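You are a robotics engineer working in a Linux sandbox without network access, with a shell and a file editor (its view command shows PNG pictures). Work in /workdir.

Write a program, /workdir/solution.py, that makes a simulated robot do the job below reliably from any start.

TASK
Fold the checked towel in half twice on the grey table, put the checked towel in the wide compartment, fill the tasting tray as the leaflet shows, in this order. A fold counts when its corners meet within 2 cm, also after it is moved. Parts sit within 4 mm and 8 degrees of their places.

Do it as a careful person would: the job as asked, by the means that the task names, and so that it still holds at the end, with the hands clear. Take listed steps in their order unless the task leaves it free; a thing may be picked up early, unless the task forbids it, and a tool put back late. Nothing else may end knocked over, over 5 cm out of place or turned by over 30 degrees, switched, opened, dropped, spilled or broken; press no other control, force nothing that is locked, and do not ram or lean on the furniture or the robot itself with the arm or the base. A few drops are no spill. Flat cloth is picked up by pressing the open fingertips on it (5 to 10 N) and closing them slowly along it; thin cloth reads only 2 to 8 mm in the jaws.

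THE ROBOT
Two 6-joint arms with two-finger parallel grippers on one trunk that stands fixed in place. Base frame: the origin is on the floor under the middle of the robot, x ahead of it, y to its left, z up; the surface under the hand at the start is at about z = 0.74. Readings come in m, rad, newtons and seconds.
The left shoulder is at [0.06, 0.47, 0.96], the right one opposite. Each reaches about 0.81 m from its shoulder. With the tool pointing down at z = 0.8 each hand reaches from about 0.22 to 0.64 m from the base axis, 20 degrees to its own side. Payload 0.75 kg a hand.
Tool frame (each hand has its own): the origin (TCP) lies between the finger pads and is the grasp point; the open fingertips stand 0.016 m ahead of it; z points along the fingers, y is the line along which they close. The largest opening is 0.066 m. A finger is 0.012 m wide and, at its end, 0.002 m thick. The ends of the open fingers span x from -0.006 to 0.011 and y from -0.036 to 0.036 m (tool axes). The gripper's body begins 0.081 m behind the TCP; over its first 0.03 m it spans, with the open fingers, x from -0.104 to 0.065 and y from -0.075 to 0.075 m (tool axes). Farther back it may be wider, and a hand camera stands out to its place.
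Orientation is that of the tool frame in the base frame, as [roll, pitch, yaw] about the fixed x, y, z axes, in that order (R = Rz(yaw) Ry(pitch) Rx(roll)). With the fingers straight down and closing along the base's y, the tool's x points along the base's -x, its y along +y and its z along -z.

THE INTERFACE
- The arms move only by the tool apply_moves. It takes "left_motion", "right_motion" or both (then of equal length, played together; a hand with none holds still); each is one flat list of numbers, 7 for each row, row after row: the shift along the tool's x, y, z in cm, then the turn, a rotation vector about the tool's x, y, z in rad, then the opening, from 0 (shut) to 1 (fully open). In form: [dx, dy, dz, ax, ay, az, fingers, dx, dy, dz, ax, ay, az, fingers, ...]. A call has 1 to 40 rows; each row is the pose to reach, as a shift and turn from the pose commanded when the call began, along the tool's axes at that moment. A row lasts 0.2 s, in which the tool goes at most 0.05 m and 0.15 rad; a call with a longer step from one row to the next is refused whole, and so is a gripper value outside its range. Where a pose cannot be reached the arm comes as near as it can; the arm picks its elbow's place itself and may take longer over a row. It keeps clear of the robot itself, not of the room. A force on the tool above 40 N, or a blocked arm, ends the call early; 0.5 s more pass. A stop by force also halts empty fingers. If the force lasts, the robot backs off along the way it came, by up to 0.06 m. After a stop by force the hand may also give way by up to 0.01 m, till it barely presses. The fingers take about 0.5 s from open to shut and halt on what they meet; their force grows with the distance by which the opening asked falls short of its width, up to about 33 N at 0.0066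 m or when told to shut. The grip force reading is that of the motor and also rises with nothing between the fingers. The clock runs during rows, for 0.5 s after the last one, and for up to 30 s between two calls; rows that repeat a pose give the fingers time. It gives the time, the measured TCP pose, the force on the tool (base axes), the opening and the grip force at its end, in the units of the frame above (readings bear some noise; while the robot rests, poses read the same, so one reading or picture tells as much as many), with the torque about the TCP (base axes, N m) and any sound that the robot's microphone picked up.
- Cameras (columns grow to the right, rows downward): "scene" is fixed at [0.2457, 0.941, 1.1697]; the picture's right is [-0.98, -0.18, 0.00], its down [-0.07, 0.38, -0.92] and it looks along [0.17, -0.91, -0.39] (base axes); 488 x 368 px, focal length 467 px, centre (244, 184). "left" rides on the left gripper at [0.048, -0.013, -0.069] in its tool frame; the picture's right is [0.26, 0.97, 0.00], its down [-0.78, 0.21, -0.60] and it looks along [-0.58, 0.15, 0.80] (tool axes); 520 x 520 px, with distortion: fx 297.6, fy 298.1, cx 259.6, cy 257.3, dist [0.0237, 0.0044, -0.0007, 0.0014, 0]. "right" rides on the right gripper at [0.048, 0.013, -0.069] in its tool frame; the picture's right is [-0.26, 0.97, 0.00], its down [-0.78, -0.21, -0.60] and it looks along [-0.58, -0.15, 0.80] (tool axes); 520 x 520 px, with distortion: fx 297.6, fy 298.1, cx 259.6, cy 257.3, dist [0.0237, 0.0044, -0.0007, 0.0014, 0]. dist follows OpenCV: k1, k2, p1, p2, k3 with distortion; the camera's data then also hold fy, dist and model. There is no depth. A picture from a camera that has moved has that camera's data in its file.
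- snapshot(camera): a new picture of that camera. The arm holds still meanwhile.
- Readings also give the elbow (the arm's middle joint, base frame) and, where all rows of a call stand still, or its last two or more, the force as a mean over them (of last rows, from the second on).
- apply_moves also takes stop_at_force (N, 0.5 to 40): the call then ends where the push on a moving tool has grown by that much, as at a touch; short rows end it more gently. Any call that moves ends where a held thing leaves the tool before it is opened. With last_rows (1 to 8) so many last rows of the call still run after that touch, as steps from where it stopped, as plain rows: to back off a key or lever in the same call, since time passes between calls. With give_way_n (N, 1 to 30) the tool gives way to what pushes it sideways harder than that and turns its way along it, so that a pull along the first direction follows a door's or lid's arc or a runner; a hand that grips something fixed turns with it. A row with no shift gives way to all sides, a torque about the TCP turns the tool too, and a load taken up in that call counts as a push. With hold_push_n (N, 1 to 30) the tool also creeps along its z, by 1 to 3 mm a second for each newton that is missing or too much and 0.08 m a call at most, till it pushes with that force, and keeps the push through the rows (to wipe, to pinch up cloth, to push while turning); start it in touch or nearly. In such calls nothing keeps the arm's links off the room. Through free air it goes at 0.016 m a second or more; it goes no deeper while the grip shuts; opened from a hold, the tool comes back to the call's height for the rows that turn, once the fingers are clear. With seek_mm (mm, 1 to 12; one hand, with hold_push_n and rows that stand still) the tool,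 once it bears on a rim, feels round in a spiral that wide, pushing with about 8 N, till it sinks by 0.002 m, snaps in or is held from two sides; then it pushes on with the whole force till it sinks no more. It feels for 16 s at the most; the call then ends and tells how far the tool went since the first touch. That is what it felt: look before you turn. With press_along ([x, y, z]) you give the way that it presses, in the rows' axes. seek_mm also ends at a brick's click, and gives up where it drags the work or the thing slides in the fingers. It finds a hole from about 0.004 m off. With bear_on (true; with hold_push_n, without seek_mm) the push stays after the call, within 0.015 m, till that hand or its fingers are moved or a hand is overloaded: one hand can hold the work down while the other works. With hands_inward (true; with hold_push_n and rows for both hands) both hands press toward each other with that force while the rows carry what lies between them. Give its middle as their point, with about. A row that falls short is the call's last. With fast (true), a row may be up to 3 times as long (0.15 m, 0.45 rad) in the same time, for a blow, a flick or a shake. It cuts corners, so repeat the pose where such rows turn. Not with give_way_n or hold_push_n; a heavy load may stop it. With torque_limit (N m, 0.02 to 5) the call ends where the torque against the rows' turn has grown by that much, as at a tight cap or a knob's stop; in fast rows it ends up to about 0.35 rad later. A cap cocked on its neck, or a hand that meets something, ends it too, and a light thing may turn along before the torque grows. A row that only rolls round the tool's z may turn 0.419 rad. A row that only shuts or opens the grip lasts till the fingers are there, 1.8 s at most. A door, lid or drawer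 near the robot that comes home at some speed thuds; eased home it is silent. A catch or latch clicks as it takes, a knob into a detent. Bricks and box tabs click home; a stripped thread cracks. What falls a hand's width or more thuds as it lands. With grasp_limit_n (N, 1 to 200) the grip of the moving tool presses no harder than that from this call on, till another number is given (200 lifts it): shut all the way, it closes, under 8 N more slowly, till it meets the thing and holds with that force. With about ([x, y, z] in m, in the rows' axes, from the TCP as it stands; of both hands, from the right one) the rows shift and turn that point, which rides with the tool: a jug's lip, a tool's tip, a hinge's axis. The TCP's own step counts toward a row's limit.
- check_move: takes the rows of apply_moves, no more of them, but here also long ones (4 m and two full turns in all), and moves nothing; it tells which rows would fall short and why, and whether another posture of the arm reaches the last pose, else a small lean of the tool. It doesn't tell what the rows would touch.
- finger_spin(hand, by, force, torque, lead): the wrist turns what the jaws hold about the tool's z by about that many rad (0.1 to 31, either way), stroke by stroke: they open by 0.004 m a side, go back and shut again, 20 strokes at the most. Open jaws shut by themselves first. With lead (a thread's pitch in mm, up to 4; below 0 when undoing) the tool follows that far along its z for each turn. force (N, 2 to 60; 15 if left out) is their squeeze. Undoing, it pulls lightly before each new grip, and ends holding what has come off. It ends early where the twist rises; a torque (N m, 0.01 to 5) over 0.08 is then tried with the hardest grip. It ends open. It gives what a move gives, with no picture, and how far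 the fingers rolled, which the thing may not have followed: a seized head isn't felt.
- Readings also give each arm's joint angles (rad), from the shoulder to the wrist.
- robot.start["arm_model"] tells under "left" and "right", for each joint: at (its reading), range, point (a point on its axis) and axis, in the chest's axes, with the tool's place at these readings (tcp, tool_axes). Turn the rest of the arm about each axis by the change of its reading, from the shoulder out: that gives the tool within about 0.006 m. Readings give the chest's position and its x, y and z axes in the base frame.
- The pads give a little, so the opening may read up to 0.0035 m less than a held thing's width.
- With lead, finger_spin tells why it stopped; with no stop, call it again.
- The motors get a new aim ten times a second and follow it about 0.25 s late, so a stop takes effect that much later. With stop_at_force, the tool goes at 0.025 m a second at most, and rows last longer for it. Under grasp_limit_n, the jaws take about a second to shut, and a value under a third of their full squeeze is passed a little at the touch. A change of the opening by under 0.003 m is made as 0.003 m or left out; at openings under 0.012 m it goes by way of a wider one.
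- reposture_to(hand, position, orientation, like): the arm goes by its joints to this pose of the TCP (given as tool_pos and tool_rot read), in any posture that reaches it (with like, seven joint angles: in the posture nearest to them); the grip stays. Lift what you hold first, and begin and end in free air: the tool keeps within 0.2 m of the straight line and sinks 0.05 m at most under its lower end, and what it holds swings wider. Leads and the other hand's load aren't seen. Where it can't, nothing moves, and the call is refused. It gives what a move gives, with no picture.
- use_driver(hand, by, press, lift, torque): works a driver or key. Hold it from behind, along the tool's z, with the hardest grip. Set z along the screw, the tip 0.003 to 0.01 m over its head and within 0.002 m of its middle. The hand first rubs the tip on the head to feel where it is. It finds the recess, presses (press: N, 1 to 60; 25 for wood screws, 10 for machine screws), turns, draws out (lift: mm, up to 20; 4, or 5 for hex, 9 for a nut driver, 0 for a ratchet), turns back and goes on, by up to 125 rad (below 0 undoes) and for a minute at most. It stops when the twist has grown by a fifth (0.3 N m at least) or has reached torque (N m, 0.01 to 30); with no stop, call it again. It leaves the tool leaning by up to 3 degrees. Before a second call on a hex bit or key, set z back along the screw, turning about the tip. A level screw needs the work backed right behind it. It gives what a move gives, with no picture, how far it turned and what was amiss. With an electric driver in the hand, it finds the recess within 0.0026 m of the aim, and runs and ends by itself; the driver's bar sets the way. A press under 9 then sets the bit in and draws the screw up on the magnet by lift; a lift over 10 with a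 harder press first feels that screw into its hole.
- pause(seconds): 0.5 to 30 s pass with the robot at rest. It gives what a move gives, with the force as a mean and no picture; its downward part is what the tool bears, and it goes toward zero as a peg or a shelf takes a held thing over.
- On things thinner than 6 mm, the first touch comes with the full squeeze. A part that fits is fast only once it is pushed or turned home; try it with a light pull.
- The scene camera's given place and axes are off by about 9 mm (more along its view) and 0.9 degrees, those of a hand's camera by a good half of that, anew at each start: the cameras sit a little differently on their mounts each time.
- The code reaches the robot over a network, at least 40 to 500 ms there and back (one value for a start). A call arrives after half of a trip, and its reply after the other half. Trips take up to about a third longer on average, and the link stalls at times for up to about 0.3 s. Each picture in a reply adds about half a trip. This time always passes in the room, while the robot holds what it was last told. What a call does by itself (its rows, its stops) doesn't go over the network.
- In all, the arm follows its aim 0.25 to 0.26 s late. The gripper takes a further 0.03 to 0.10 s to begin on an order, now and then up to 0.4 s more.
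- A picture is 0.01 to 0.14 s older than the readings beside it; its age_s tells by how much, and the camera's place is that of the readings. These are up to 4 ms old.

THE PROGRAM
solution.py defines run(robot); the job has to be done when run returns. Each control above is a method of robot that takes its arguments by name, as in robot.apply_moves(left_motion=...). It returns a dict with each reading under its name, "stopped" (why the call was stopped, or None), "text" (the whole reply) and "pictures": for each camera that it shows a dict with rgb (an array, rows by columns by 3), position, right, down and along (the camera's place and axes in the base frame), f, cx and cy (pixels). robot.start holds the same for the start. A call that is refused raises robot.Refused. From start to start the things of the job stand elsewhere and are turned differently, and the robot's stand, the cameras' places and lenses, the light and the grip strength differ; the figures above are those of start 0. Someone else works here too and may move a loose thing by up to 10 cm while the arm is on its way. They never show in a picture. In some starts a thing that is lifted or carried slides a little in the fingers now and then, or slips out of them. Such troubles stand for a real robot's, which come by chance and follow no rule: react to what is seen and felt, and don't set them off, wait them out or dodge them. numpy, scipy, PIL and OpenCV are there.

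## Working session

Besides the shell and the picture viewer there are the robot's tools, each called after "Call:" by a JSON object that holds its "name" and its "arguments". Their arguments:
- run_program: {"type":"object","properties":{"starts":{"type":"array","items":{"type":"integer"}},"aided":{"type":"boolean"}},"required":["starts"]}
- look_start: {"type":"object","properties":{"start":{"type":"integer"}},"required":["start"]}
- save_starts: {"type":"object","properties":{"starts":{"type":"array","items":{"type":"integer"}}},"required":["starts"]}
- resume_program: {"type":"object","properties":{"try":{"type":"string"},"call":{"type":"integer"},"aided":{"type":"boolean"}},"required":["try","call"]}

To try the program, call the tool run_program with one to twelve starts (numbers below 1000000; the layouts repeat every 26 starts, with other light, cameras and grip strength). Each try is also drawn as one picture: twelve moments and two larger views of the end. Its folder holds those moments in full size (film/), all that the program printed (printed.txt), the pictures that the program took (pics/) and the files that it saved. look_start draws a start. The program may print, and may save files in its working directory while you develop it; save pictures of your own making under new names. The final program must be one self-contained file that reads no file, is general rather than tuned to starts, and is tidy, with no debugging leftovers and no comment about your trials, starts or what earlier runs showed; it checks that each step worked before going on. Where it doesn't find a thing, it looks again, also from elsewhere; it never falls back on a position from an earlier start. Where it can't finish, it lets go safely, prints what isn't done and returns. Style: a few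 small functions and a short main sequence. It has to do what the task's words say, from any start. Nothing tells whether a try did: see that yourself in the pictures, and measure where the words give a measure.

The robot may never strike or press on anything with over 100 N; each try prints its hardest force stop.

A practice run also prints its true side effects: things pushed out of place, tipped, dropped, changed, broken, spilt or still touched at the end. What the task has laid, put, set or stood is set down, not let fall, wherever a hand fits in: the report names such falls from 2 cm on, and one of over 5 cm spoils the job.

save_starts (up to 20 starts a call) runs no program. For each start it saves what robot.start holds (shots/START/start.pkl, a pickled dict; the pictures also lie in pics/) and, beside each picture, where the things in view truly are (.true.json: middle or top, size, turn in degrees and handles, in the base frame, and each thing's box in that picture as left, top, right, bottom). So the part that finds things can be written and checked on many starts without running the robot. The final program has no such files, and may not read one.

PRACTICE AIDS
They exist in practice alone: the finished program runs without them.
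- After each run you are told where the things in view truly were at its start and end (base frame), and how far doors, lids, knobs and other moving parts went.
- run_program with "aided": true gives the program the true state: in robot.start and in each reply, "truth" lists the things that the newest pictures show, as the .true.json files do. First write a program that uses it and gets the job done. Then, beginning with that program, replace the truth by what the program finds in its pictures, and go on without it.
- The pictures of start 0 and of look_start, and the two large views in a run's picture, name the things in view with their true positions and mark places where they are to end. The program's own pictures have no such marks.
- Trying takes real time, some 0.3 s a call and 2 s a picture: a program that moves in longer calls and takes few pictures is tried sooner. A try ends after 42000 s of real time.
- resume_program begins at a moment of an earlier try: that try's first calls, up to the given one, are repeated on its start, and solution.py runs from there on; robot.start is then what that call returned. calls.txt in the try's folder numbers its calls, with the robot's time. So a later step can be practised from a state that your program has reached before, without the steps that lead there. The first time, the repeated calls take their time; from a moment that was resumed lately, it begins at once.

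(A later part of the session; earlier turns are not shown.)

```bash
cd /workdir; ls; ls dev dev/parts; wc -l dev/parts/*.py
```

```text
__pycache__
dev
pics
runs
shots
solution.py
start0
dev:
ba_finger.pkl
ba_finger.py
ba_tray.pkl
ba_tray.py
bias23.py
build.sh
cal1.py
cal2.py
cal3.py
cal4.py
cal5.py
calall.py
chk21.py
col0.py
col1.py
col2.py
dbg20.py
dbg21.py
dry10.py
dry11.py
dry12.py
dry14.py
dry21.py
dry22.py
dry7.py
dry9.py
edge0.py
fake.py
fits.py
fr.py
fr2.py
fric.pkl
fric.py
fric2.py
fric3.py
fric4.py
fric5.py
g1.py
geo.py
handshape.py
kin0.py
lat0.py
lat1.py
lat2.py
lib.py
lid23.py
loc0.py
m.png
meet0.py
meet1.py
mkid.py
mkstate.py
mkviews.py
mont.py
parts
prof0.py
reach7.py
rep.sh
rep2.py
replay.py
roll.py
show.py
sim
tagpics.py
tray0.py
truth.py
views.pkl
vis0.py
vw.py
zoomparts.py

dev/parts:
base0.py
cloth0.py
cloth1.py
cloth2.py
cloth3.py
cloth4.py
cloth5.py
devlog.py
exp1.py
exp10.py
exp11.py
exp12.py
exp13.py
exp14.py
exp15.py
exp16.py
exp2.py
exp21.py
exp22.py
exp23.py
exp3.py
exp4.py
exp5.py
exp6.py
exp7.py
exp8.py
exp9.py
ids.py
p1_arm.py
p1b_play.py
p2_view.py
p3_towel.py
p4_survey.py
p5_checks.py
p6_parts.py
p7_tray.py
p8_hands.py
p9_fill.py
state.py
    57 dev/parts/base0.py
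    38 dev/parts/cloth0.py
    62 dev/parts/cloth1.py
    84 dev/parts/cloth2.py
    77 dev/parts/cloth3.py
    79 dev/parts/cloth4.py
    81 dev/parts/cloth5.py
    41 dev/parts/devlog.py
    23 dev/parts/exp1.py
    74 dev/parts/exp10.py
    58 dev/parts/exp11.py
    97 dev/parts/exp12.py
    68 dev/parts/exp13.py
    87 dev/parts/exp14.py
    85 dev/parts/exp15.py
    83 dev/parts/exp16.py
    37 dev/parts/exp2.py
    34 dev/parts/exp21.py
    12 dev/parts/exp22.py
    21 dev/parts/exp23.py
    25 dev/parts/exp3.py
    40 dev/parts/exp4.py
    77 dev/parts/exp5.py
    34 dev/parts/exp6.py
    48 dev/parts/exp7.py
    27 dev/parts/exp8.py
    46 dev/parts/exp9.py
     4 dev/parts/ids.py
   242 dev/parts/p1_arm.py
    81 dev/parts/p1b_play.py
   291 dev/parts/p2_view.py
    50 dev/parts/p3_towel.py
    27 dev/parts/p4_survey.py
    48 dev/parts/p5_checks.py
   133 dev/parts/p6_parts.py
    60 dev/parts/p7_tray.py
   209 dev/parts/p8_hands.py
   223 dev/parts/p9_fill.py
    10 dev/parts/state.py
  2873 total
```

```bash
cd /workdir/dev/parts; cat p1_arm.py p1b_play.py
```

```text
import cv2
import numpy as np
from scipy import ndimage
from scipy.spatial.transform import Rotation

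TABLE = 0.740
JAWS = 0.066                              # largest opening
TIP = np.array([0.0036, 0.0, 0.0159])     # middle of the fingertips, in the tool frame
UP = np.array([0.0, 0.0, 1.0])
JOINTS = [0, 1, 3, 4, 5, 6]               # the readings that belong to real joints
SLACK = np.array([0.04, 0.37, 0.36, 0.15, 0.15, 0.12])     # degrees by which friction holds a joint behind its command
SAG = np.array([0, 0.33, 0.39, 0, 0.05, 0])                # and by which its weight takes it off besides


class Failed(Exception):
    """A step did not work out."""


# ---------------------------------------------------------------- geometry

def norm(v):
    return np.linalg.norm(v, axis=-1)


def unit(v):
    return v / np.maximum(norm(v), 1e-12)[..., None]


def turn(vector):
    return cv2.Rodrigues(np.asarray(vector, float))[0]


def angle_of(rot):
    return Rotation.from_matrix(rot).as_rotvec()


def at(xy, z):
    return np.array([xy[0], xy[1], z])


def pose(rot, origin, point=(0, 0, 0)):
    """The 4x4 pose with this orientation whose own `point` lies at `origin`."""
    matrix = np.eye(4)
    matrix[:3, :3] = rot
    matrix[:3, 3] = origin - rot @ np.asarray(point, float)
    return matrix


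def place(frame, points):
    return np.asarray(points, float) @ frame[:3, :3].T + frame[:3, 3]


def shifted(frame, by):
    return pose(frame[:3, :3], frame[:3, 3] + by)


def upright(foot, heading=0.0):
    return pose(turn(np.radians(heading) * UP), foot)


def nudge(six):
    return pose(turn(six[:3]), six[3:])


def aim(tilt=0.0, heading=0.0, spin=0.0):
    """Fingers down, leaning `tilt` degrees towards `heading`, then spun about their own axis."""
    lean = Rotation.from_euler("ZY", [heading, -tilt], degrees=True).as_matrix()
    return lean @ np.diag([-1.0, 1.0, -1.0]) @ turn(np.radians(spin) * UP)


def between(start, end, count):
    spin = angle_of(start[:3, :3].T @ end[:3, :3])
    return [pose(start[:3, :3] @ turn(spin * t), start[:3, 3] * (1 - t) + end[:3, 3] * t)
            for t in np.arange(1, count + 1) / count]


def distance(one, other):
    """How far two poses are apart, with a turn counted at the end of a 10 cm lever."""
    return max(norm(one[:3, 3] - other[:3, 3]), 0.1 * norm(angle_of(one[:3, :3].T @ other[:3, :3])))


def flat(points):
    """x and y as complex numbers."""
    return points[..., 0] + 1j * points[..., 1]


def at_height(places, z):
    return np.stack([np.real(places), np.imag(places), np.full(np.shape(places), z)], -1)


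def best_fit(residuals, count, rounds):
    """Robust least squares, with residuals in units of their noise and the numbers in units of their spread."""
    numbers = np.zeros(count)
    for k in range(rounds):
        now = residuals(numbers)
        slopes = np.array([residuals(numbers + step) - now for step in 1e-4 * np.eye(count)]).T * 1e4
        weights = 1 / (1 + (now / max(2.0, 30 * 0.4 ** k)) ** 2)
        numbers -= np.linalg.solve(slopes.T @ (slopes * weights[:, None]) + np.eye(count),
                                   slopes.T @ (now * weights) + numbers)
    return numbers, residuals(numbers)


def rows_needed(start, end, step, swing=0.12):
    spin = norm(angle_of(start[:3, :3].T @ end[:3, :3]))
    return int(max(norm(end[:3, 3] - start[:3, 3]) / step, spin / min(swing, 6 * step))) + 1


# ---------------------------------------------------------------- arms

class Arm:
    """One arm. Poses given to it and taken from it are true ones, corrected by its calibration."""

    def __init__(self, robot, name):
        self.robot, self.name = robot, name
        self.side = 1 if name == "left" else -1
        model, chest = robot.start["arm_model"][name], np.array(robot.start["chest position"])
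        self.zero, self.limits = np.array(model["at"])[JOINTS], np.array(model["range"])[JOINTS]
        self.points = np.array(model["point"])[JOINTS] + chest
        self.axes = unit(np.array(model["axis"])[JOINTS])
        self.home = pose(turn(angle_of(np.array(model["tool_axes"]).T)), model["tcp"] + chest)
        self.offsets = np.zeros(6)        # true minus read joint angles
        self.read(robot.start)
        self.mount = np.linalg.inv(self.reading) @ camera_pose(robot.start["pictures"][name])
        self.remount = np.eye(4)          # true camera in the frame of the stated one
        self.grey = 0j                    # the tint that grey has in its camera
        self.opening = 1.0
        self.load = self.grip = None      # the part that it holds, and that part's pose in the tool frame
        self.heading = np.zeros(6)        # the way each joint last went
        self.command, self.goal = self.joints + self.lead(self.joints), self.tool

    def read(self, reply):
        get = lambda what: reply[f"{self.name}_{what}"]
        self.reading = pose(Rotation.from_euler("xyz", get("tool_rot")).as_matrix(), np.array(get("tool_pos")))
        self.joints = self.solve(self.reading, np.array(get("joint angles"))[JOINTS])
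        self.width, self.squeeze = get("grip_width"), get("gripper_force")
        self.force = np.array(get("contact_force"))

    def sync(self):
        """Take the place where the arm stands as the one that is commanded."""
        self.command, self.goal = self.joints.copy(), self.tool

    def forward(self, joints):
        """Tool pose and Jacobian at these joint angles."""
        frame, axes, points = np.eye(4), [], []
        for axis, point, change in zip(self.axes, self.points, joints - self.zero):
            axes.append(frame[:3, :3] @ axis)
            points.append(place(frame, point))
            frame = frame @ pose(turn(axis * change), point, point)
        frame = frame @ self.home
        return frame, np.vstack([np.cross(axes, frame[:3, 3] - points).T, np.transpose(axes)])

    def solve(self, goal, joints):
        """Joint angles nearest to `joints` that give the pose, or come closest to it."""
        for _ in range(25):
            frame, jacobian = self.forward(joints)
            error = np.r_[goal[:3, 3] - frame[:3, 3], angle_of(goal[:3, :3] @ frame[:3, :3].T)]
            if norm(error) < 2e-5:
                break
            step = np.linalg.solve(jacobian.T @ jacobian + 1e-5 * np.eye(6), jacobian.T @ error)
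            joints = joints + step * min(1.0, 0.4 / max(abs(step).max(), 1e-9))
        return joints

    def posture(self, goal, near=np.zeros(6)):
        """True joint angles for the pose, with the wrist little twisted and like `near`; None if out of reach."""
        wrist = place(goal, [0, 0, -0.2]) - self.points[1]
        if norm(wrist) > 0.601:
            return None
        joints = self.solve(goal, np.array([np.arctan2(wrist[1], wrist[0]) * self.axes[0, 2], 0.5, 1.2, 0, 1.2, 0]))
        if distance(self.forward(joints)[0], goal) > 1e-3:
            return None
        both = (np.array([joints, joints * [1, 1, 1, 1, -1, 1] + [0, 0, 0, np.pi, 0, np.pi]]) + np.pi) % (2 * np.pi) - np.pi
        within = [j for j in both if np.all(abs(j - self.offsets - self.limits.mean(1)) < np.ptp(self.limits, axis=1) / 2 - 0.012)]
        return min(within, key=lambda j: abs(j - near)[3:5].sum() + abs(j[3]) / 2, default=None)

    def reaches(self, goal, bend=0.0):
        """Whether the pose lies within reach, with the wrist bent by so many degrees at least."""
        joints = self.posture(goal)
        return joints is not None and abs(joints[3]) < 2.3 and abs(np.degrees(joints[4])) >= bend

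    def nearest(self, goal):
        """The pose, drawn in towards the shoulder as far as it takes to reach it."""
        inward = unit(at(self.points[1] - goal[:3, 3], 0))
        for by in np.arange(0, 0.3, 0.01):
            if self.reaches(shifted(goal, by * inward)):
                return shifted(goal, by * inward)
        raise Failed(f"the {self.name} arm cannot reach a pose")

    def correction(self, joints, offsets):
        """What turns a pose read at these joint angles into the true one."""
        return self.forward(joints + offsets)[0] @ np.linalg.inv(self.forward(joints)[0])

    @property
    def tool(self):
        return self.forward(self.joints + self.offsets)[0]

    @property
    def tip(self):
        return place(self.tool, TIP)

    def line(self, *goals, step=0.04):
        """Poses from the last goal along straight lines through these."""
        path = [self.goal]
        for goal in goals:
            path += between(path[-1], goal, rows_needed(path[-1], goal, step))
        return path[1:]

    def swing(self, *goals, step=0.035):
        """Joint angles from the present ones evenly through those of these poses, which spares the wrist a flip."""
        path = [self.solve(self.goal, self.joints + self.offsets)]
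        for goal in goals:
            end = self.posture(goal, path[-1])
            if end is None:
                raise Failed(f"the {self.name} arm cannot reach a pose")
            count = max(rows_needed(self.forward(path[-1])[0], goal, step), int(abs(end - path[-1]).max() / 0.2))
            path += list(np.linspace(path[-1], end, count + 1)[1:])
        return path[1:]

    def lead(self, joints):
        """How far the command has to lie from these joint angles; the shoulder lags more the farther it reaches."""
        shoulder, elbow = abs(self.forward(joints)[1][2, 1:3])
        burden = (5 * shoulder - 4 * elbow) * np.eye(6)[1]
        return np.radians((SLACK + 0.33 * burden) * self.heading - SAG - 0.66 * burden)

    def commands(self, path):
        """Joint commands for a path of poses or joint angles."""
        joints, out = self.joints + self.offsets, []
        for goal in path:
            wanted = goal if goal.ndim == 1 else self.solve(goal, joints)
            if goal.ndim == 2 and distance(self.forward(wanted)[0], goal) > 0.002:
                raise Failed(f"the {self.name} arm cannot reach a pose")
            moving = abs(wanted - joints) > 0.0012
            self.heading = np.where(moving, np.sign(wanted - joints), self.heading)
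            out.append(wanted - self.offsets + self.lead(wanted))
            joints = wanted
        return np.clip(out, self.limits[:, 0] + 0.002, self.limits[:, 1] - 0.002)

    def rows(self, commands, openings):
        back = np.linalg.inv(self.forward(self.command)[0])
        return as_rows([back @ self.forward(joints)[0] for joints in commands], openings)

    def look(self):
        return View(self.robot.snapshot(camera=self.name)["pictures"][self.name], self)


def as_rows(frames, openings):
    return [round(float(v), 5) for frame, opening in zip(frames, np.clip(openings, 0, 1))
            for v in (*100 * frame[:3, 3], *angle_of(frame[:3, :3]), opening)]


def evened(tables):
    """The arms' tables of joint commands and openings, with rows put in wherever a step is too long."""
    frames = [[arm.forward(row[:6])[0] for row in table] for arm, table in tables.items()]
    parts = np.max([[rows_needed(one, other, 0.043, 0.13) for one, other in zip(f, f[1:])] for f in frames], 0)
    if parts.max() == 1:
        return {arm: table[1:] for arm, table in tables.items()}
    times = np.concatenate([[0]] + [k + np.arange(1, count + 1) / count for k, count in enumerate(parts)])
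    return evened({arm: np.transpose([np.interp(times, range(len(table)), column) for column in table.T])
                   for arm, table in tables.items()})


def send(rows, **options):
    """Play each arm's rows, and take up the readings."""
    robot = next(iter(rows)).robot
    try:
        reply = robot.apply_moves(**{f"{arm.name}_motion": numbers for arm, numbers in rows.items()}, **options)
    except robot.Refused as refusal:
        raise Failed(str(refusal))
    for arm in rows:
        arm.read(reply)
    return reply


def play(paths, openings=None, free=True, **options):
    """Move one or both arms along their paths; `openings` gives an arm's opening at the end, or for each row.

    `free` tells that the arms end in free air, where what they lag can be put down to friction alone.
    """
    count, tables = max(len(path) for path in paths.values()), {}
    for arm, path in paths.items():
        wanted = (openings or {}).get(arm, arm.opening)
        grips = np.linspace(arm.opening, wanted, count + 1)[1:] if np.isscalar(wanted) else np.array(wanted)
        commands = arm.commands(path + path[-1:] * (count - len(path)))
        tables[arm] = np.vstack([np.r_[arm.command, arm.opening], np.c_[commands, np.clip(grips, 0, 1)]])
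    tables = evened(tables)
    for first in range(0, len(tables[arm]), 40):
        parts = {arm: table[first:first + 40] for arm, table in tables.items()}
        reply = send({arm: arm.rows(part[:, :6], part[:, 6]) for arm, part in parts.items()}, **options)
        for arm, part in parts.items():
            arm.goal, arm.command, arm.opening = paths[arm][-1], part[-1, :6], float(part[-1, 6])
        if reply["stopped"]:
            for arm in paths:
                arm.sync()
            return reply
    for arm in paths if free else ():
        arm.command = arm.joints + arm.lead(arm.joints)
    return reply


def move(goals, openings=None, step=0.04, within=None, **options):
    """Take the arms to their poses together along straight lines, and correct until they are `within` so much."""
    count = max(rows_needed(arm.goal, goal, step) for arm, goal in goals.items())
    reply = play({arm: between(arm.goal, goal, count) + [goal] for arm, goal in goals.items()}, openings, **options)
    for _ in range(4 if within else 0):
        astray = {arm: [goal] * 2 for arm, goal in goals.items() if distance(arm.tool, goal) > within}
        if reply["stopped"] or not astray:
            break
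        reply = play(astray)
    return reply


def rub(openings, paths=None, **options):
    """Rows for arms that bear on something: an opening for each row, and poses that keep the present push."""
    rows = {}
    for arm, grips in openings.items():
        path = (paths or {}).get(arm, [arm.goal])
        frames = [np.linalg.inv(arm.goal) @ path[min(k, len(path) - 1)] for k in range(len(grips))]
        rows[arm] = as_rows(frames, grips)
        arm.command = arm.solve(arm.forward(arm.command)[0] @ frames[-1], arm.command)
        arm.goal, arm.opening = arm.goal @ frames[-1], float(np.clip(grips[-1], 0, 1))
    reply = send(rows, **options)
    for arm in openings if reply["stopped"] else ():
        arm.sync()
    return reply
```

```bash
cd /workdir/dev/parts; cat p2_view.py p3_towel.py p4_survey.py p5_checks.py
```

```text
# ---------------------------------------------------------------- pictures

def camera_pose(picture):
    axes = np.array([picture["right"], picture["down"], picture["along"]], float).T
    return pose(turn(angle_of(axes)), np.array(picture["position"], float))


class View:
    """A picture of a hand's camera, with the true pose of the camera and the tool."""

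    def __init__(self, picture, arm):
        self.rgb, self.arm = picture["rgb"], arm
        self.lens = np.array([[picture["f"], 0, picture["cx"]], [0, picture["fy"], picture["cy"]], [0, 0, 1.0]])
        self.distortion = np.array(picture["dist"], float)
        self.joints, self.reading, self.width = arm.joints, arm.reading, arm.width
        self.stated = camera_pose(picture)
        self.logs = cv2.GaussianBlur(np.log(self.rgb.astype(np.float32) + 25), (0, 0), 0.8)
        self.update()

    def update(self, offsets=None):
        """Work out the true poses from the arm's calibration."""
        arm = self.arm
        self.tool = arm.correction(self.joints, arm.offsets if offsets is None else offsets) @ self.reading
        self.camera = self.tool @ arm.mount @ arm.remount

    def project(self, points, camera=None):
        camera = self.camera if camera is None else camera
        local = (np.asarray(points, float) - camera[:3, 3]) @ camera[:3, :3]
        x, y = (np.clip(local[..., k] / np.maximum(local[..., 2], 1e-3), -3, 3) for k in (0, 1))
        k1, k2, p1, p2, _ = self.distortion
        r2 = x * x + y * y
        radial = 1 + k1 * r2 + k2 * r2 * r2
        bent = np.stack([x * radial + 2 * p1 * x * y + p2 * (r2 + 2 * x * x),
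                         y * radial + p1 * (r2 + 2 * y * y) + 2 * p2 * x * y], -1)
        return bent * np.diag(self.lens)[:2] + self.lens[:2, 2]

    def rays(self, pixels):
        flat = cv2.undistortPoints(np.asarray(pixels, float).reshape(-1, 1, 2), self.lens, self.distortion)
        return np.c_[flat[:, 0], np.ones(len(flat))] @ self.camera[:3, :3].T

    def ground(self, pixels, z):
        """Where these pixels lie if they are at height z."""
        rays, eye = self.rays(pixels), self.camera[:3, 3]
        return eye + rays * ((z - eye[2]) / np.minimum(rays[:, 2], -1e-3))[:, None]

    def clear(self, margin=8):
        """Mask of the pixels that the hand's own fingers leave free."""
        mask = np.zeros(self.rgb.shape[:2], np.uint8)
        for side in (-1, 1):
            shape = FINGER_HULL * [1, side, 1] + [0, side * self.width / 2, 0]
            shape = (shape[:, None] + (shape[None] - shape[:, None]) * np.linspace(0, 1, 5)[:, None, None, None])
            outline = self.project(place(self.tool, shape.reshape(-1, 3)))
            cv2.fillConvexPoly(mask, cv2.convexHull(outline.astype(np.int32)), 1)
        mask[[0, -1]] = mask[:, [0, -1]] = 1
        return cv2.dilate(mask, cv2.getStructuringElement(cv2.MORPH_ELLIPSE, (2 * margin + 1,) * 2)) == 0

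    def plan(self, grid, image):
        """`image` as it appears at the 3-D points of `grid`."""
        pixels = self.project(grid).astype(np.float32)
        pixels[(grid - self.camera[:3, 3]) @ self.camera[:3, 2] < 0.02] = -9
        return cv2.remap(image, pixels[..., 0], pixels[..., 1], cv2.INTER_LINEAR)

    def edges(self, pixels, normals, span):
        """For each pixel, how far along its normal the strongest edge nearby lies, and its strength."""
        along = np.arange(-span - 1, span + 1.01, 0.5)
        across = normals[:, ::-1] * [-1, 1]
        profile = 0
        for aside in (-1.5, 0, 1.5):
            spots = (pixels[:, None] + across[:, None] * aside + normals[:, None] * along[:, None]).astype(np.float32)
            profile += cv2.remap(self.logs, spots[..., 0], spots[..., 1], cv2.INTER_LINEAR,
                                 borderMode=cv2.BORDER_REPLICATE) / 3
        slope = norm(profile[:, 2:] - profile[:, :-2])
        before, here, after, along = slope[:, :-2], slope[:, 1:-1], slope[:, 2:], along[2:-2]
        score = np.where((here >= before) & (here >= after), here, 0) * np.exp(-0.8 * (along / span) ** 2)
        best = np.arange(len(pixels)), score.argmax(1)
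        a, b, c = before[best], here[best], after[best]
        return along[best[1]] + np.clip(0.25 * (a - c) / np.minimum(a - 2 * b + c, -1e-6), -0.25, 0.25), score[best]

    def outline(self, points, tangents):
        """Pixels and picture normals of points on 3-D edges."""
        pixels = self.project(points)
        return pixels, unit(self.project(points + 1e-4 * tangents) - pixels)[:, ::-1] * [1, -1]

    def sweep(self, edges, shifts, mask, blur):
        """How well 3-D edges lie on the picture's edges when they are moved by each of these shifts."""
        tones = cv2.GaussianBlur(self.logs - 0.6 * self.logs.mean(2, keepdims=True), (0, 0), blur)
        grid, normals = edges[0] + shifts[:, None], self.outline(*edges)[1]
        slopes = sum(self.plan(grid, mask[..., None] * cv2.Sobel(tones, -1, 1 - k, k)) * normals[:, k, None] for k in (0, 1))
        return np.sqrt(np.minimum(norm(slopes) * blur / 0.6, 1)).mean(1)

    def fit(self, shape, start, spread, spans, mask=None):
        """Move the numbers of `shape` (giving edge points and tangents) until it lies on the picture's edges.

        `spread` tells how far each number may be off. Gives the numbers and the share of points that fit.
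        """
        start, spread = np.array(start, float), np.array(spread, float)
        numbers, share = start.copy(), 0.0
        for span in spans:
            pixels, normals = self.outline(*shape(numbers))
            seen = inside(np.ones(self.rgb.shape[:2], bool) if mask is None else mask, pixels)
            if seen.sum() < 12:
                return numbers, 0.0
            pixels, normals = pixels[seen], normals[seen]
            gaps, strength = self.edges(pixels, normals, span)
            slopes = np.stack([((self.project(shape(numbers + 1e-3 * step)[0][seen]) - pixels) * normals).sum(1)
                               for step in np.diag(spread)], 1) * 1e3
            change, noise = np.zeros(len(start)), 0.25 * span
            for _ in range(5):
                weights = (strength > 0.02) / (noise ** 2 + (gaps - slopes @ change) ** 2) / 4
                change = np.linalg.solve(slopes.T @ (slopes * weights[:, None]) + np.eye(len(start)),
                                         slopes.T @ (gaps * weights) - (numbers - start) / spread)
            numbers = numbers + change * spread
            share = np.mean((abs(gaps - slopes @ change) < 0.9) & (strength > 0.02))
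        return numbers, share


def inside(mask, pixels):
    """Which pixels lie on the mask."""
    cols, rows = np.moveaxis(np.round(pixels).astype(int), -1, 0)
    within = (cols >= 0) & (rows >= 0) & (cols < mask.shape[1]) & (rows < mask.shape[0])
    return within & mask[rows * within, cols * within]


def segment(start, end, count):
    start, end = np.array(start, float), np.array(end, float)
    return start + (end - start) * ((np.arange(count) + 0.5) / count)[:, None], np.tile(unit(end - start), (count, 1))


def joined(edges):
    return tuple(np.vstack(part) for part in zip(*edges))


def moved(frame, edges):
    return place(frame, edges[0]), edges[1] @ frame[:3, :3].T


def table_grid(low, high, z, cell):
    x, y = np.meshgrid(np.arange(low[0], high[0], cell), np.arange(low[1], high[1], cell), indexing="ij")
    return np.stack([x, y, np.full_like(x, z)], -1)


# ---------------------------------------------------------------- calibration

FINGER_HULL = np.array([[0.0084, 0, 0.016], [-0.0013, 0, 0.016], [0.0084, 0.0025, 0.016], [-0.0213, 0.0052, -0.04],
                        [0.0156, 0.0176, -0.02], [0.021, 0.031, -0.04], [0.021, 0.0052, -0.04],
                        [-0.026, 0.006, -0.06], [0.021, 0.031, -0.06]])
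CLOTH = TABLE + 0.002     # height of the flat towel's face
CHECK = 0.05              # spacing of its dark squares


def finger_edges(width):
    """The outline of both fingertips in the tool frame."""
    edges = []
    for side in (-1, 1):
        corner = lambda x, y, z: (x, side * (width / 2 - 0.0002 + y), z)
        edges += [segment(corner(0.0074, 0, 0.0159), corner(-0.0003, 0, 0.0159), 10),
                  segment(corner(-0.00125, 0, 0.0159), corner(-0.0213, 0.0054, -0.04), 20),
                  segment(corner(0.0084, 0.0023, 0.0159), corner(0.0156, 0.0176, -0.02), 20)]
    return joined(edges)


def calibrate_mount(views):
    """Find how the camera sits on its hand from where the open fingers appear in its pictures."""
    view, arm = views[0], views[0].arm
    own = view.logs
    view.logs = np.mean([v.logs for v in views], 0)
    edges = moved(np.linalg.inv(arm.mount), finger_edges(view.width))
    shape = lambda six: moved(view.camera @ np.linalg.inv(nudge(six)), edges)
    steps = np.arange(-0.016, 0.0161, 0.001)
    shifts = np.stack(np.meshgrid(steps[6:-6], steps[6:-6], steps), -1).reshape(-1, 3)
    pixels, normals = view.project(edges[0] - shifts[:, None], np.eye(4)), view.outline(*shape(np.zeros(6)))[1]
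    grey = cv2.GaussianBlur(view.logs.max(2), (0, 0), 1.5)
    sides = [cv2.remap(grey, *np.moveaxis(pixels + way * normals, -1, 0).astype(np.float32), cv2.INTER_LINEAR,
                       borderMode=cv2.BORDER_REPLICATE) for way in (-4, 4)]
    start = np.r_[0, 0, 0, shifts[np.minimum(abs(sides[0] - sides[1]), 0.6).mean(1).argmax()]]
    six, share = view.fit(shape, start, [0.006] * 3 + [0.005] * 3, (8, 6, 4, 3, 3))
    view.logs = own
    if share < 0.6:
        raise Failed(f"the {arm.name} camera does not show its fingers")
    arm.remount = nudge(six)
    for v in views:
        v.update()


def dark_squares(view, z=CLOTH):
    """Pixels of the towel's dark blue squares, taken to lie at height z."""
    foot, cell = view.camera[:2, 3], 0.001
    reach = min(0.42, 1.7 * (view.camera[2, 3] - z))
    grid = table_grid(foot - reach, foot + reach, z, cell)
    logs, seen = view.plan(grid, view.logs), view.plan(grid, view.clear().astype(np.float32)) > 0.99
    blob = lambda image: cv2.GaussianBlur(image, (0, 0), 3.0)
    ring = lambda image: cv2.GaussianBlur(image, (0, 0), 9.0)
    red, blue = logs[..., 0].copy(), logs[..., 2] - logs[..., 0]
    score, tint = ring(red) - blob(red), blob(blue) - ring(blue)
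    peaks = (score == ndimage.maximum_filter(score, 21)) & (score > 0.12) & (tint > 0.05)
    peaks &= ndimage.minimum_filter(seen, 27, mode="constant")
    if peaks.any():
        reddest = ndimage.maximum_filter(cv2.GaussianBlur(-blue, (0, 0), 2.0), 31)
        peaks &= reddest < np.percentile(reddest[peaks], 30) + 0.2
    sharp, spots = cv2.GaussianBlur(blue - red, (0, 0), 1.0), []
    for i, j in np.argwhere(peaks):
        patch = sharp[i - 11:i + 12, j - 11:j + 12]
        top, rim = np.median(patch[8:15, 8:15]), np.percentile(np.r_[patch[[0, -1]].ravel(), patch[:, [0, -1]].ravel()], 85)
        weight = np.clip((patch - rim) / max(top - rim, 1e-3) * 4 - 1.5, 0, 1)
        if 110 < weight.sum() < 290:
            spots.append(grid[i, j] + np.r_[(np.array(ndimage.center_of_mass(weight)) - 11) * cell, 0])
    return view.project(np.reshape(spots, (-1, 3)))


def number_squares(spots):
    """Row and column of each of these squares in their largest patch (nan for strays); all as complex numbers."""
    gaps = spots[None] - spots[:, None]
    near = abs(abs(gaps) - CHECK) < 0.013
    gaps = gaps * np.exp(-1j * np.angle(np.sum(gaps[near] ** 4)) / 4) / CHECK
    steps = np.round(gaps)
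    linked = near & (abs(gaps - steps) < 0.25)
    numbers = np.full(len(spots), np.nan, complex)
    if linked.any():
        queue = [linked.sum(1).argmax()]
        numbers[queue[0]] = 0
        for known in queue:
            for other in np.flatnonzero(linked[known] & np.isnan(numbers)):
                numbers[other] = numbers[known] + steps[known, other]
                queue.append(other)
    return numbers


def means(values, groups):
    return (np.bincount(groups, values.real) + 1j * np.bincount(groups, values.imag)) / np.bincount(groups)


def sight_squares(views):
    """The views that show a patch of the towel, each with its squares' pixels and numbers."""
    sightings = []
    for view in views:
        pixels = dark_squares(view)
        numbers = number_squares(flat(view.ground(pixels, CLOTH))) if len(pixels) > 5 else np.array([np.nan])
        if np.isfinite(numbers).sum() > 5:
            sightings.append((view, pixels[np.isfinite(numbers)], numbers[np.isfinite(numbers)]))
    return sightings


def calibrate_joints(arms, sightings):
    """Find the joints' offsets that make all pictures agree on the flat towel's squares.

    Gives the squares' rows and columns, their places, and how often each was seen.
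    """
    if any(sum(view.arm is arm for view, _, _ in sightings) < 4 for arm in arms):
        raise Failed("too few pictures agree on the towel")
    mounts = [arm.remount for arm in arms]
    which = np.concatenate([np.full(len(pixels), k) for k, (_, pixels, _) in enumerate(sightings)])
    numbers = np.concatenate([numbers for _, _, numbers in sightings])

    def spots(guess):
        for arm, mount, nine in zip(arms, mounts, guess.reshape(-1, 9)):
            tips = place(np.linalg.inv(arm.mount @ mount), TIP)
            arm.offsets = nine[:6] * np.radians([1, 1, 1, 2, 2, 2])
            arm.remount = mount @ pose(turn(0.005 * nine[6:]), tips, tips)
        for view, _, _ in sightings:
            view.update()
        return np.concatenate([flat(view.ground(pixels, CLOTH)) for view, pixels, _ in sightings])

    def off_grid(places, numbers, groups):
        """How far squares lie off a regular grid that each group may shift; and that grid's step."""
        places, numbers = places - means(places, groups)[groups], numbers - means(numbers, groups)[groups]
        step = CHECK * np.exp(1j * np.angle(np.vdot(numbers, places)))
        return places - step * numbers, step

    def residuals(guess):
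        places = spots(guess)
        middles = means(places, square)
        return np.r_[(places - middles[square]) / noise,
                     off_grid(middles, keys, np.zeros(len(keys), int))[0] / 0.005].view(float)

    guess, _ = best_fit(lambda guess: off_grid(spots(guess), numbers, which)[0].view(float) / 0.005, 9 * len(arms), 3)
    noise = np.concatenate([0.0002 + 0.001 * norm(view.ground(pixels, CLOTH) - view.camera[:3, 3])
                            for view, pixels, _ in sightings])
    places = spots(guess)
    shifts = places / off_grid(places, numbers, which)[1] - numbers
    shifts = means(shifts / noise ** 4, which) / means(1 / noise ** 4, which)
    origin = np.angle(np.exp(2j * np.pi * shifts.view(float).reshape(-1, 2)).sum(0)).view(complex) / (2 * np.pi)
    keys, square = np.unique(numbers + np.round(shifts - origin)[which], return_inverse=True)
    guess, left = best_fit(residuals, 9 * len(arms), 7)
    misfits = [np.median(abs(left.view(complex)[:len(which)][which == k])) for k in range(len(sightings))]
    if max(misfits) < 2.5:
        return keys, means(spots(guess), square), np.bincount(square)
    for arm, mount in zip(arms, mounts):
        arm.remount = mount
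    return calibrate_joints(arms, [s for s, misfit in zip(sightings, misfits) if misfit < max(misfits)])


# ---------------------------------------------------------------- the towel

TOWEL = 0.30 + 0.40j      # its length away from the robot and across; places on it are complex numbers as well


def stripes_at(views, sheet, spots, across):
    """How much darker the towel is on these spots of its stripes than `across` from them."""
    contrasts = []
    for view in views:
        clear = view.clear()
        trios = [view.project(np.c_[p.real, p.imag, np.full(len(p), CLOTH)])
                 for p in (sheet(spots + way * across) for way in (0, -1, 1))]
        seen = np.all([inside(clear, pixels) for pixels in trios], 0)
        on, one, other = (view.logs[tuple(np.round(pixels[seen]).astype(int).T[::-1])][:, 0] for pixels in trios)
        contrasts += list(np.minimum(one, other) - on)
    return np.median(contrasts) if contrasts else 0.0


def smooth_map(sources, targets, reach=0.07):
    """A smooth function through the plane that takes the sources to the targets."""
    def mapping(spots):
        out = []
        for spot in np.ravel(spots):
            gaps = sources - spot
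            weights = 1 / (1 + (abs(gaps) / reach) ** 3)
            basis = np.c_[np.ones(len(gaps)), gaps.real, gaps.imag] * weights[:, None]
            out.append(np.linalg.lstsq(basis, targets * weights, rcond=None)[0][0])
        return np.reshape(out, np.shape(spots))
    return mapping


def map_towel(views, keys, places, counts):
    """A function from places on the flat towel (0 is its near right corner) to places on the table."""
    size = np.round(TOWEL / CHECK)
    within = lambda first: ((keys - first).real >= 0) & ((keys - first).real < size.real) & \
                           ((keys - first).imag >= 0) & ((keys - first).imag < size.imag)
    first = max((a + 1j * b for a in set(keys.real) for b in set(keys.imag)), key=lambda f: counts[within(f)].sum())
    good = within(first)
    if len(set(keys[good].real)) < size.real or len(set(keys[good].imag)) < size.imag:
        raise Failed("only a part of the towel is to be seen")
    spots = (keys[good] - first) * CHECK
    sheet, margin = smooth_map(spots, places[good]), 0
    for along, across, length, count in ((1, 1j, TOWEL.real, size.imag), (1j, 1, TOWEL.imag, size.real)):
        row = across * CHECK * np.arange(1, count - 1)
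        before, after = (stripes_at(views, sheet, row + along * beyond, across * CHECK / 2)
                         for beyond in (-CHECK / 2, length - CHECK / 2))
        margin += along * (0.007 if after > before else CHECK - 0.007)
    return smooth_map(spots + margin, places[good])


def survey_towel(arms):
    """Look at the towel from several sides with both hands, calibrate the arms on it, and map it."""
    def look_from(tilt, heading, ahead, aside, z):
        spot = lambda arm: at([centre.real + ahead, centre.imag + arm.side * aside], z)
        move({arm: arm.nearest(pose(aim(tilt, -arm.side * heading), spot(arm))) for arm in arms})
        return [arm.look() for arm in arms]

    centre = 0.45 + 0j
    views = look_from(-15, 0, -0.12, 0.14, 1.0)
    spots = np.concatenate([flat(view.ground(dark_squares(view), CLOTH)) for view in views])
    if len(spots) > 10:
        centre = np.clip(np.median(spots.real), 0.36, 0.54) + 1j * np.clip(np.median(spots.imag), -0.05, 0.05)
    for station in ((-10, -25, -0.10, 0.12, 0.91), (25, 30, -0.08, 0.13, 0.90), (-10, 95, 0.03, 0.22, 0.94),
                    (20, 75, -0.04, 0.36, 0.95), (-20, 30, -0.06, 0.15, 0.93)):
        views += look_from(*station)
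    for arm in arms:
        calibrate_mount([view for view in views if view.arm is arm])
    squares = calibrate_joints(arms, sight_squares(views))
    for arm in arms:
        arm.goal = arm.tool
    for view in views:
        view.update()
    for arm in arms:
        balance_white(arm, views)
    return map_towel(views, *squares), views


CELL = 0.002


def stripe_plan(views, grid):
    """How much darker and bluer than its surroundings each point of the grid looks, and how well it is seen."""
    total, weight = np.zeros((2, *grid.shape[:2]), np.float32)
    for view in views:
        logs = view.plan(grid, view.logs)
        seen = view.plan(grid, view.clear().astype(np.float32)) > 0.99
        if seen.sum() < 100:
            continue
        black = logs.max(2) < np.percentile(logs.max(2)[seen], 70) - 0.85
        wooden = logs[..., 0] - logs[..., 2] > np.median((logs[..., 0] - logs[..., 2])[seen]) + 0.35
        seen = (seen & ~ndimage.binary_dilation(black | wooden, iterations=2)).astype(np.float32)
        blur = lambda image, by: cv2.GaussianBlur(image * seen, (0, 0), by) / (cv2.GaussianBlur(seen, (0, 0), by) + 1e-4)
        tone = logs[..., 2] - 1.5 * logs[..., 0]
        total += seen * np.clip((blur(tone, 1) - blur(tone, 9)) / 0.15, -1.5, 3)
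        weight += seen
    return total / np.maximum(weight, 1), np.minimum(weight, 1)


def find_checks(views, corner, way, span, margin, z, reach=0.03, turns=8, plane=np.eye(4)):
    """Find a flat piece of the towel's pattern near where its `corner` and its direction `way` are expected.

    The piece covers the places corner + way * (a + 1j * b) between the two complex numbers of `span`; a dark square
    lies at a + 1j * b = `margin`. Gives corner, way, and the share of the piece that is seen and fits.
    """
    middle = (span[0] + span[1]) / 2
    half = int(abs(span[1] - middle) / CELL) + 2
    more = int(reach / CELL)
    steps = CELL * np.arange(-half - more, half + more + 1)
    offsets = steps[:, None] + 1j * steps[None]
    places = corner + way * middle + offsets
    stripes, seen = stripe_plan(views, place(plane, np.stack([places.real, places.imag, 0 * places.real + z], -1)))
    stripe = lambda t: np.clip((0.007 - abs((t + CHECK / 2) % CHECK - CHECK / 2)) / 0.005 + 0.5, 0, 1)
    best = (-np.inf,)
    for turned in way * np.exp(1j * np.radians(np.arange(-turns, turns + 0.1, 1.0))):
        own = offsets[more:-more, more:-more] / turned
        within = (abs(own.real) < abs((span[1] - middle).real)) & (abs(own.imag) < abs((span[1] - middle).imag))
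        one, other = stripe((own + middle - margin).real), stripe((own + middle - margin).imag)
        model = (within * (one + other + one * other - 0.64)).astype(np.float32)
        score = cv2.matchTemplate(stripes, model, cv2.TM_CCORR) - 0.3 * cv2.matchTemplate(seen, model ** 2, cv2.TM_CCORR)
        i, j = np.unravel_index(score.argmax(), score.shape)
        found = places[i + half, j + half] - turned * middle, turned, score[i, j] / (0.7 * (model ** 2).sum())
        best = max(best, (score[i, j], found), key=lambda pair: pair[0])
    return best[1]
```

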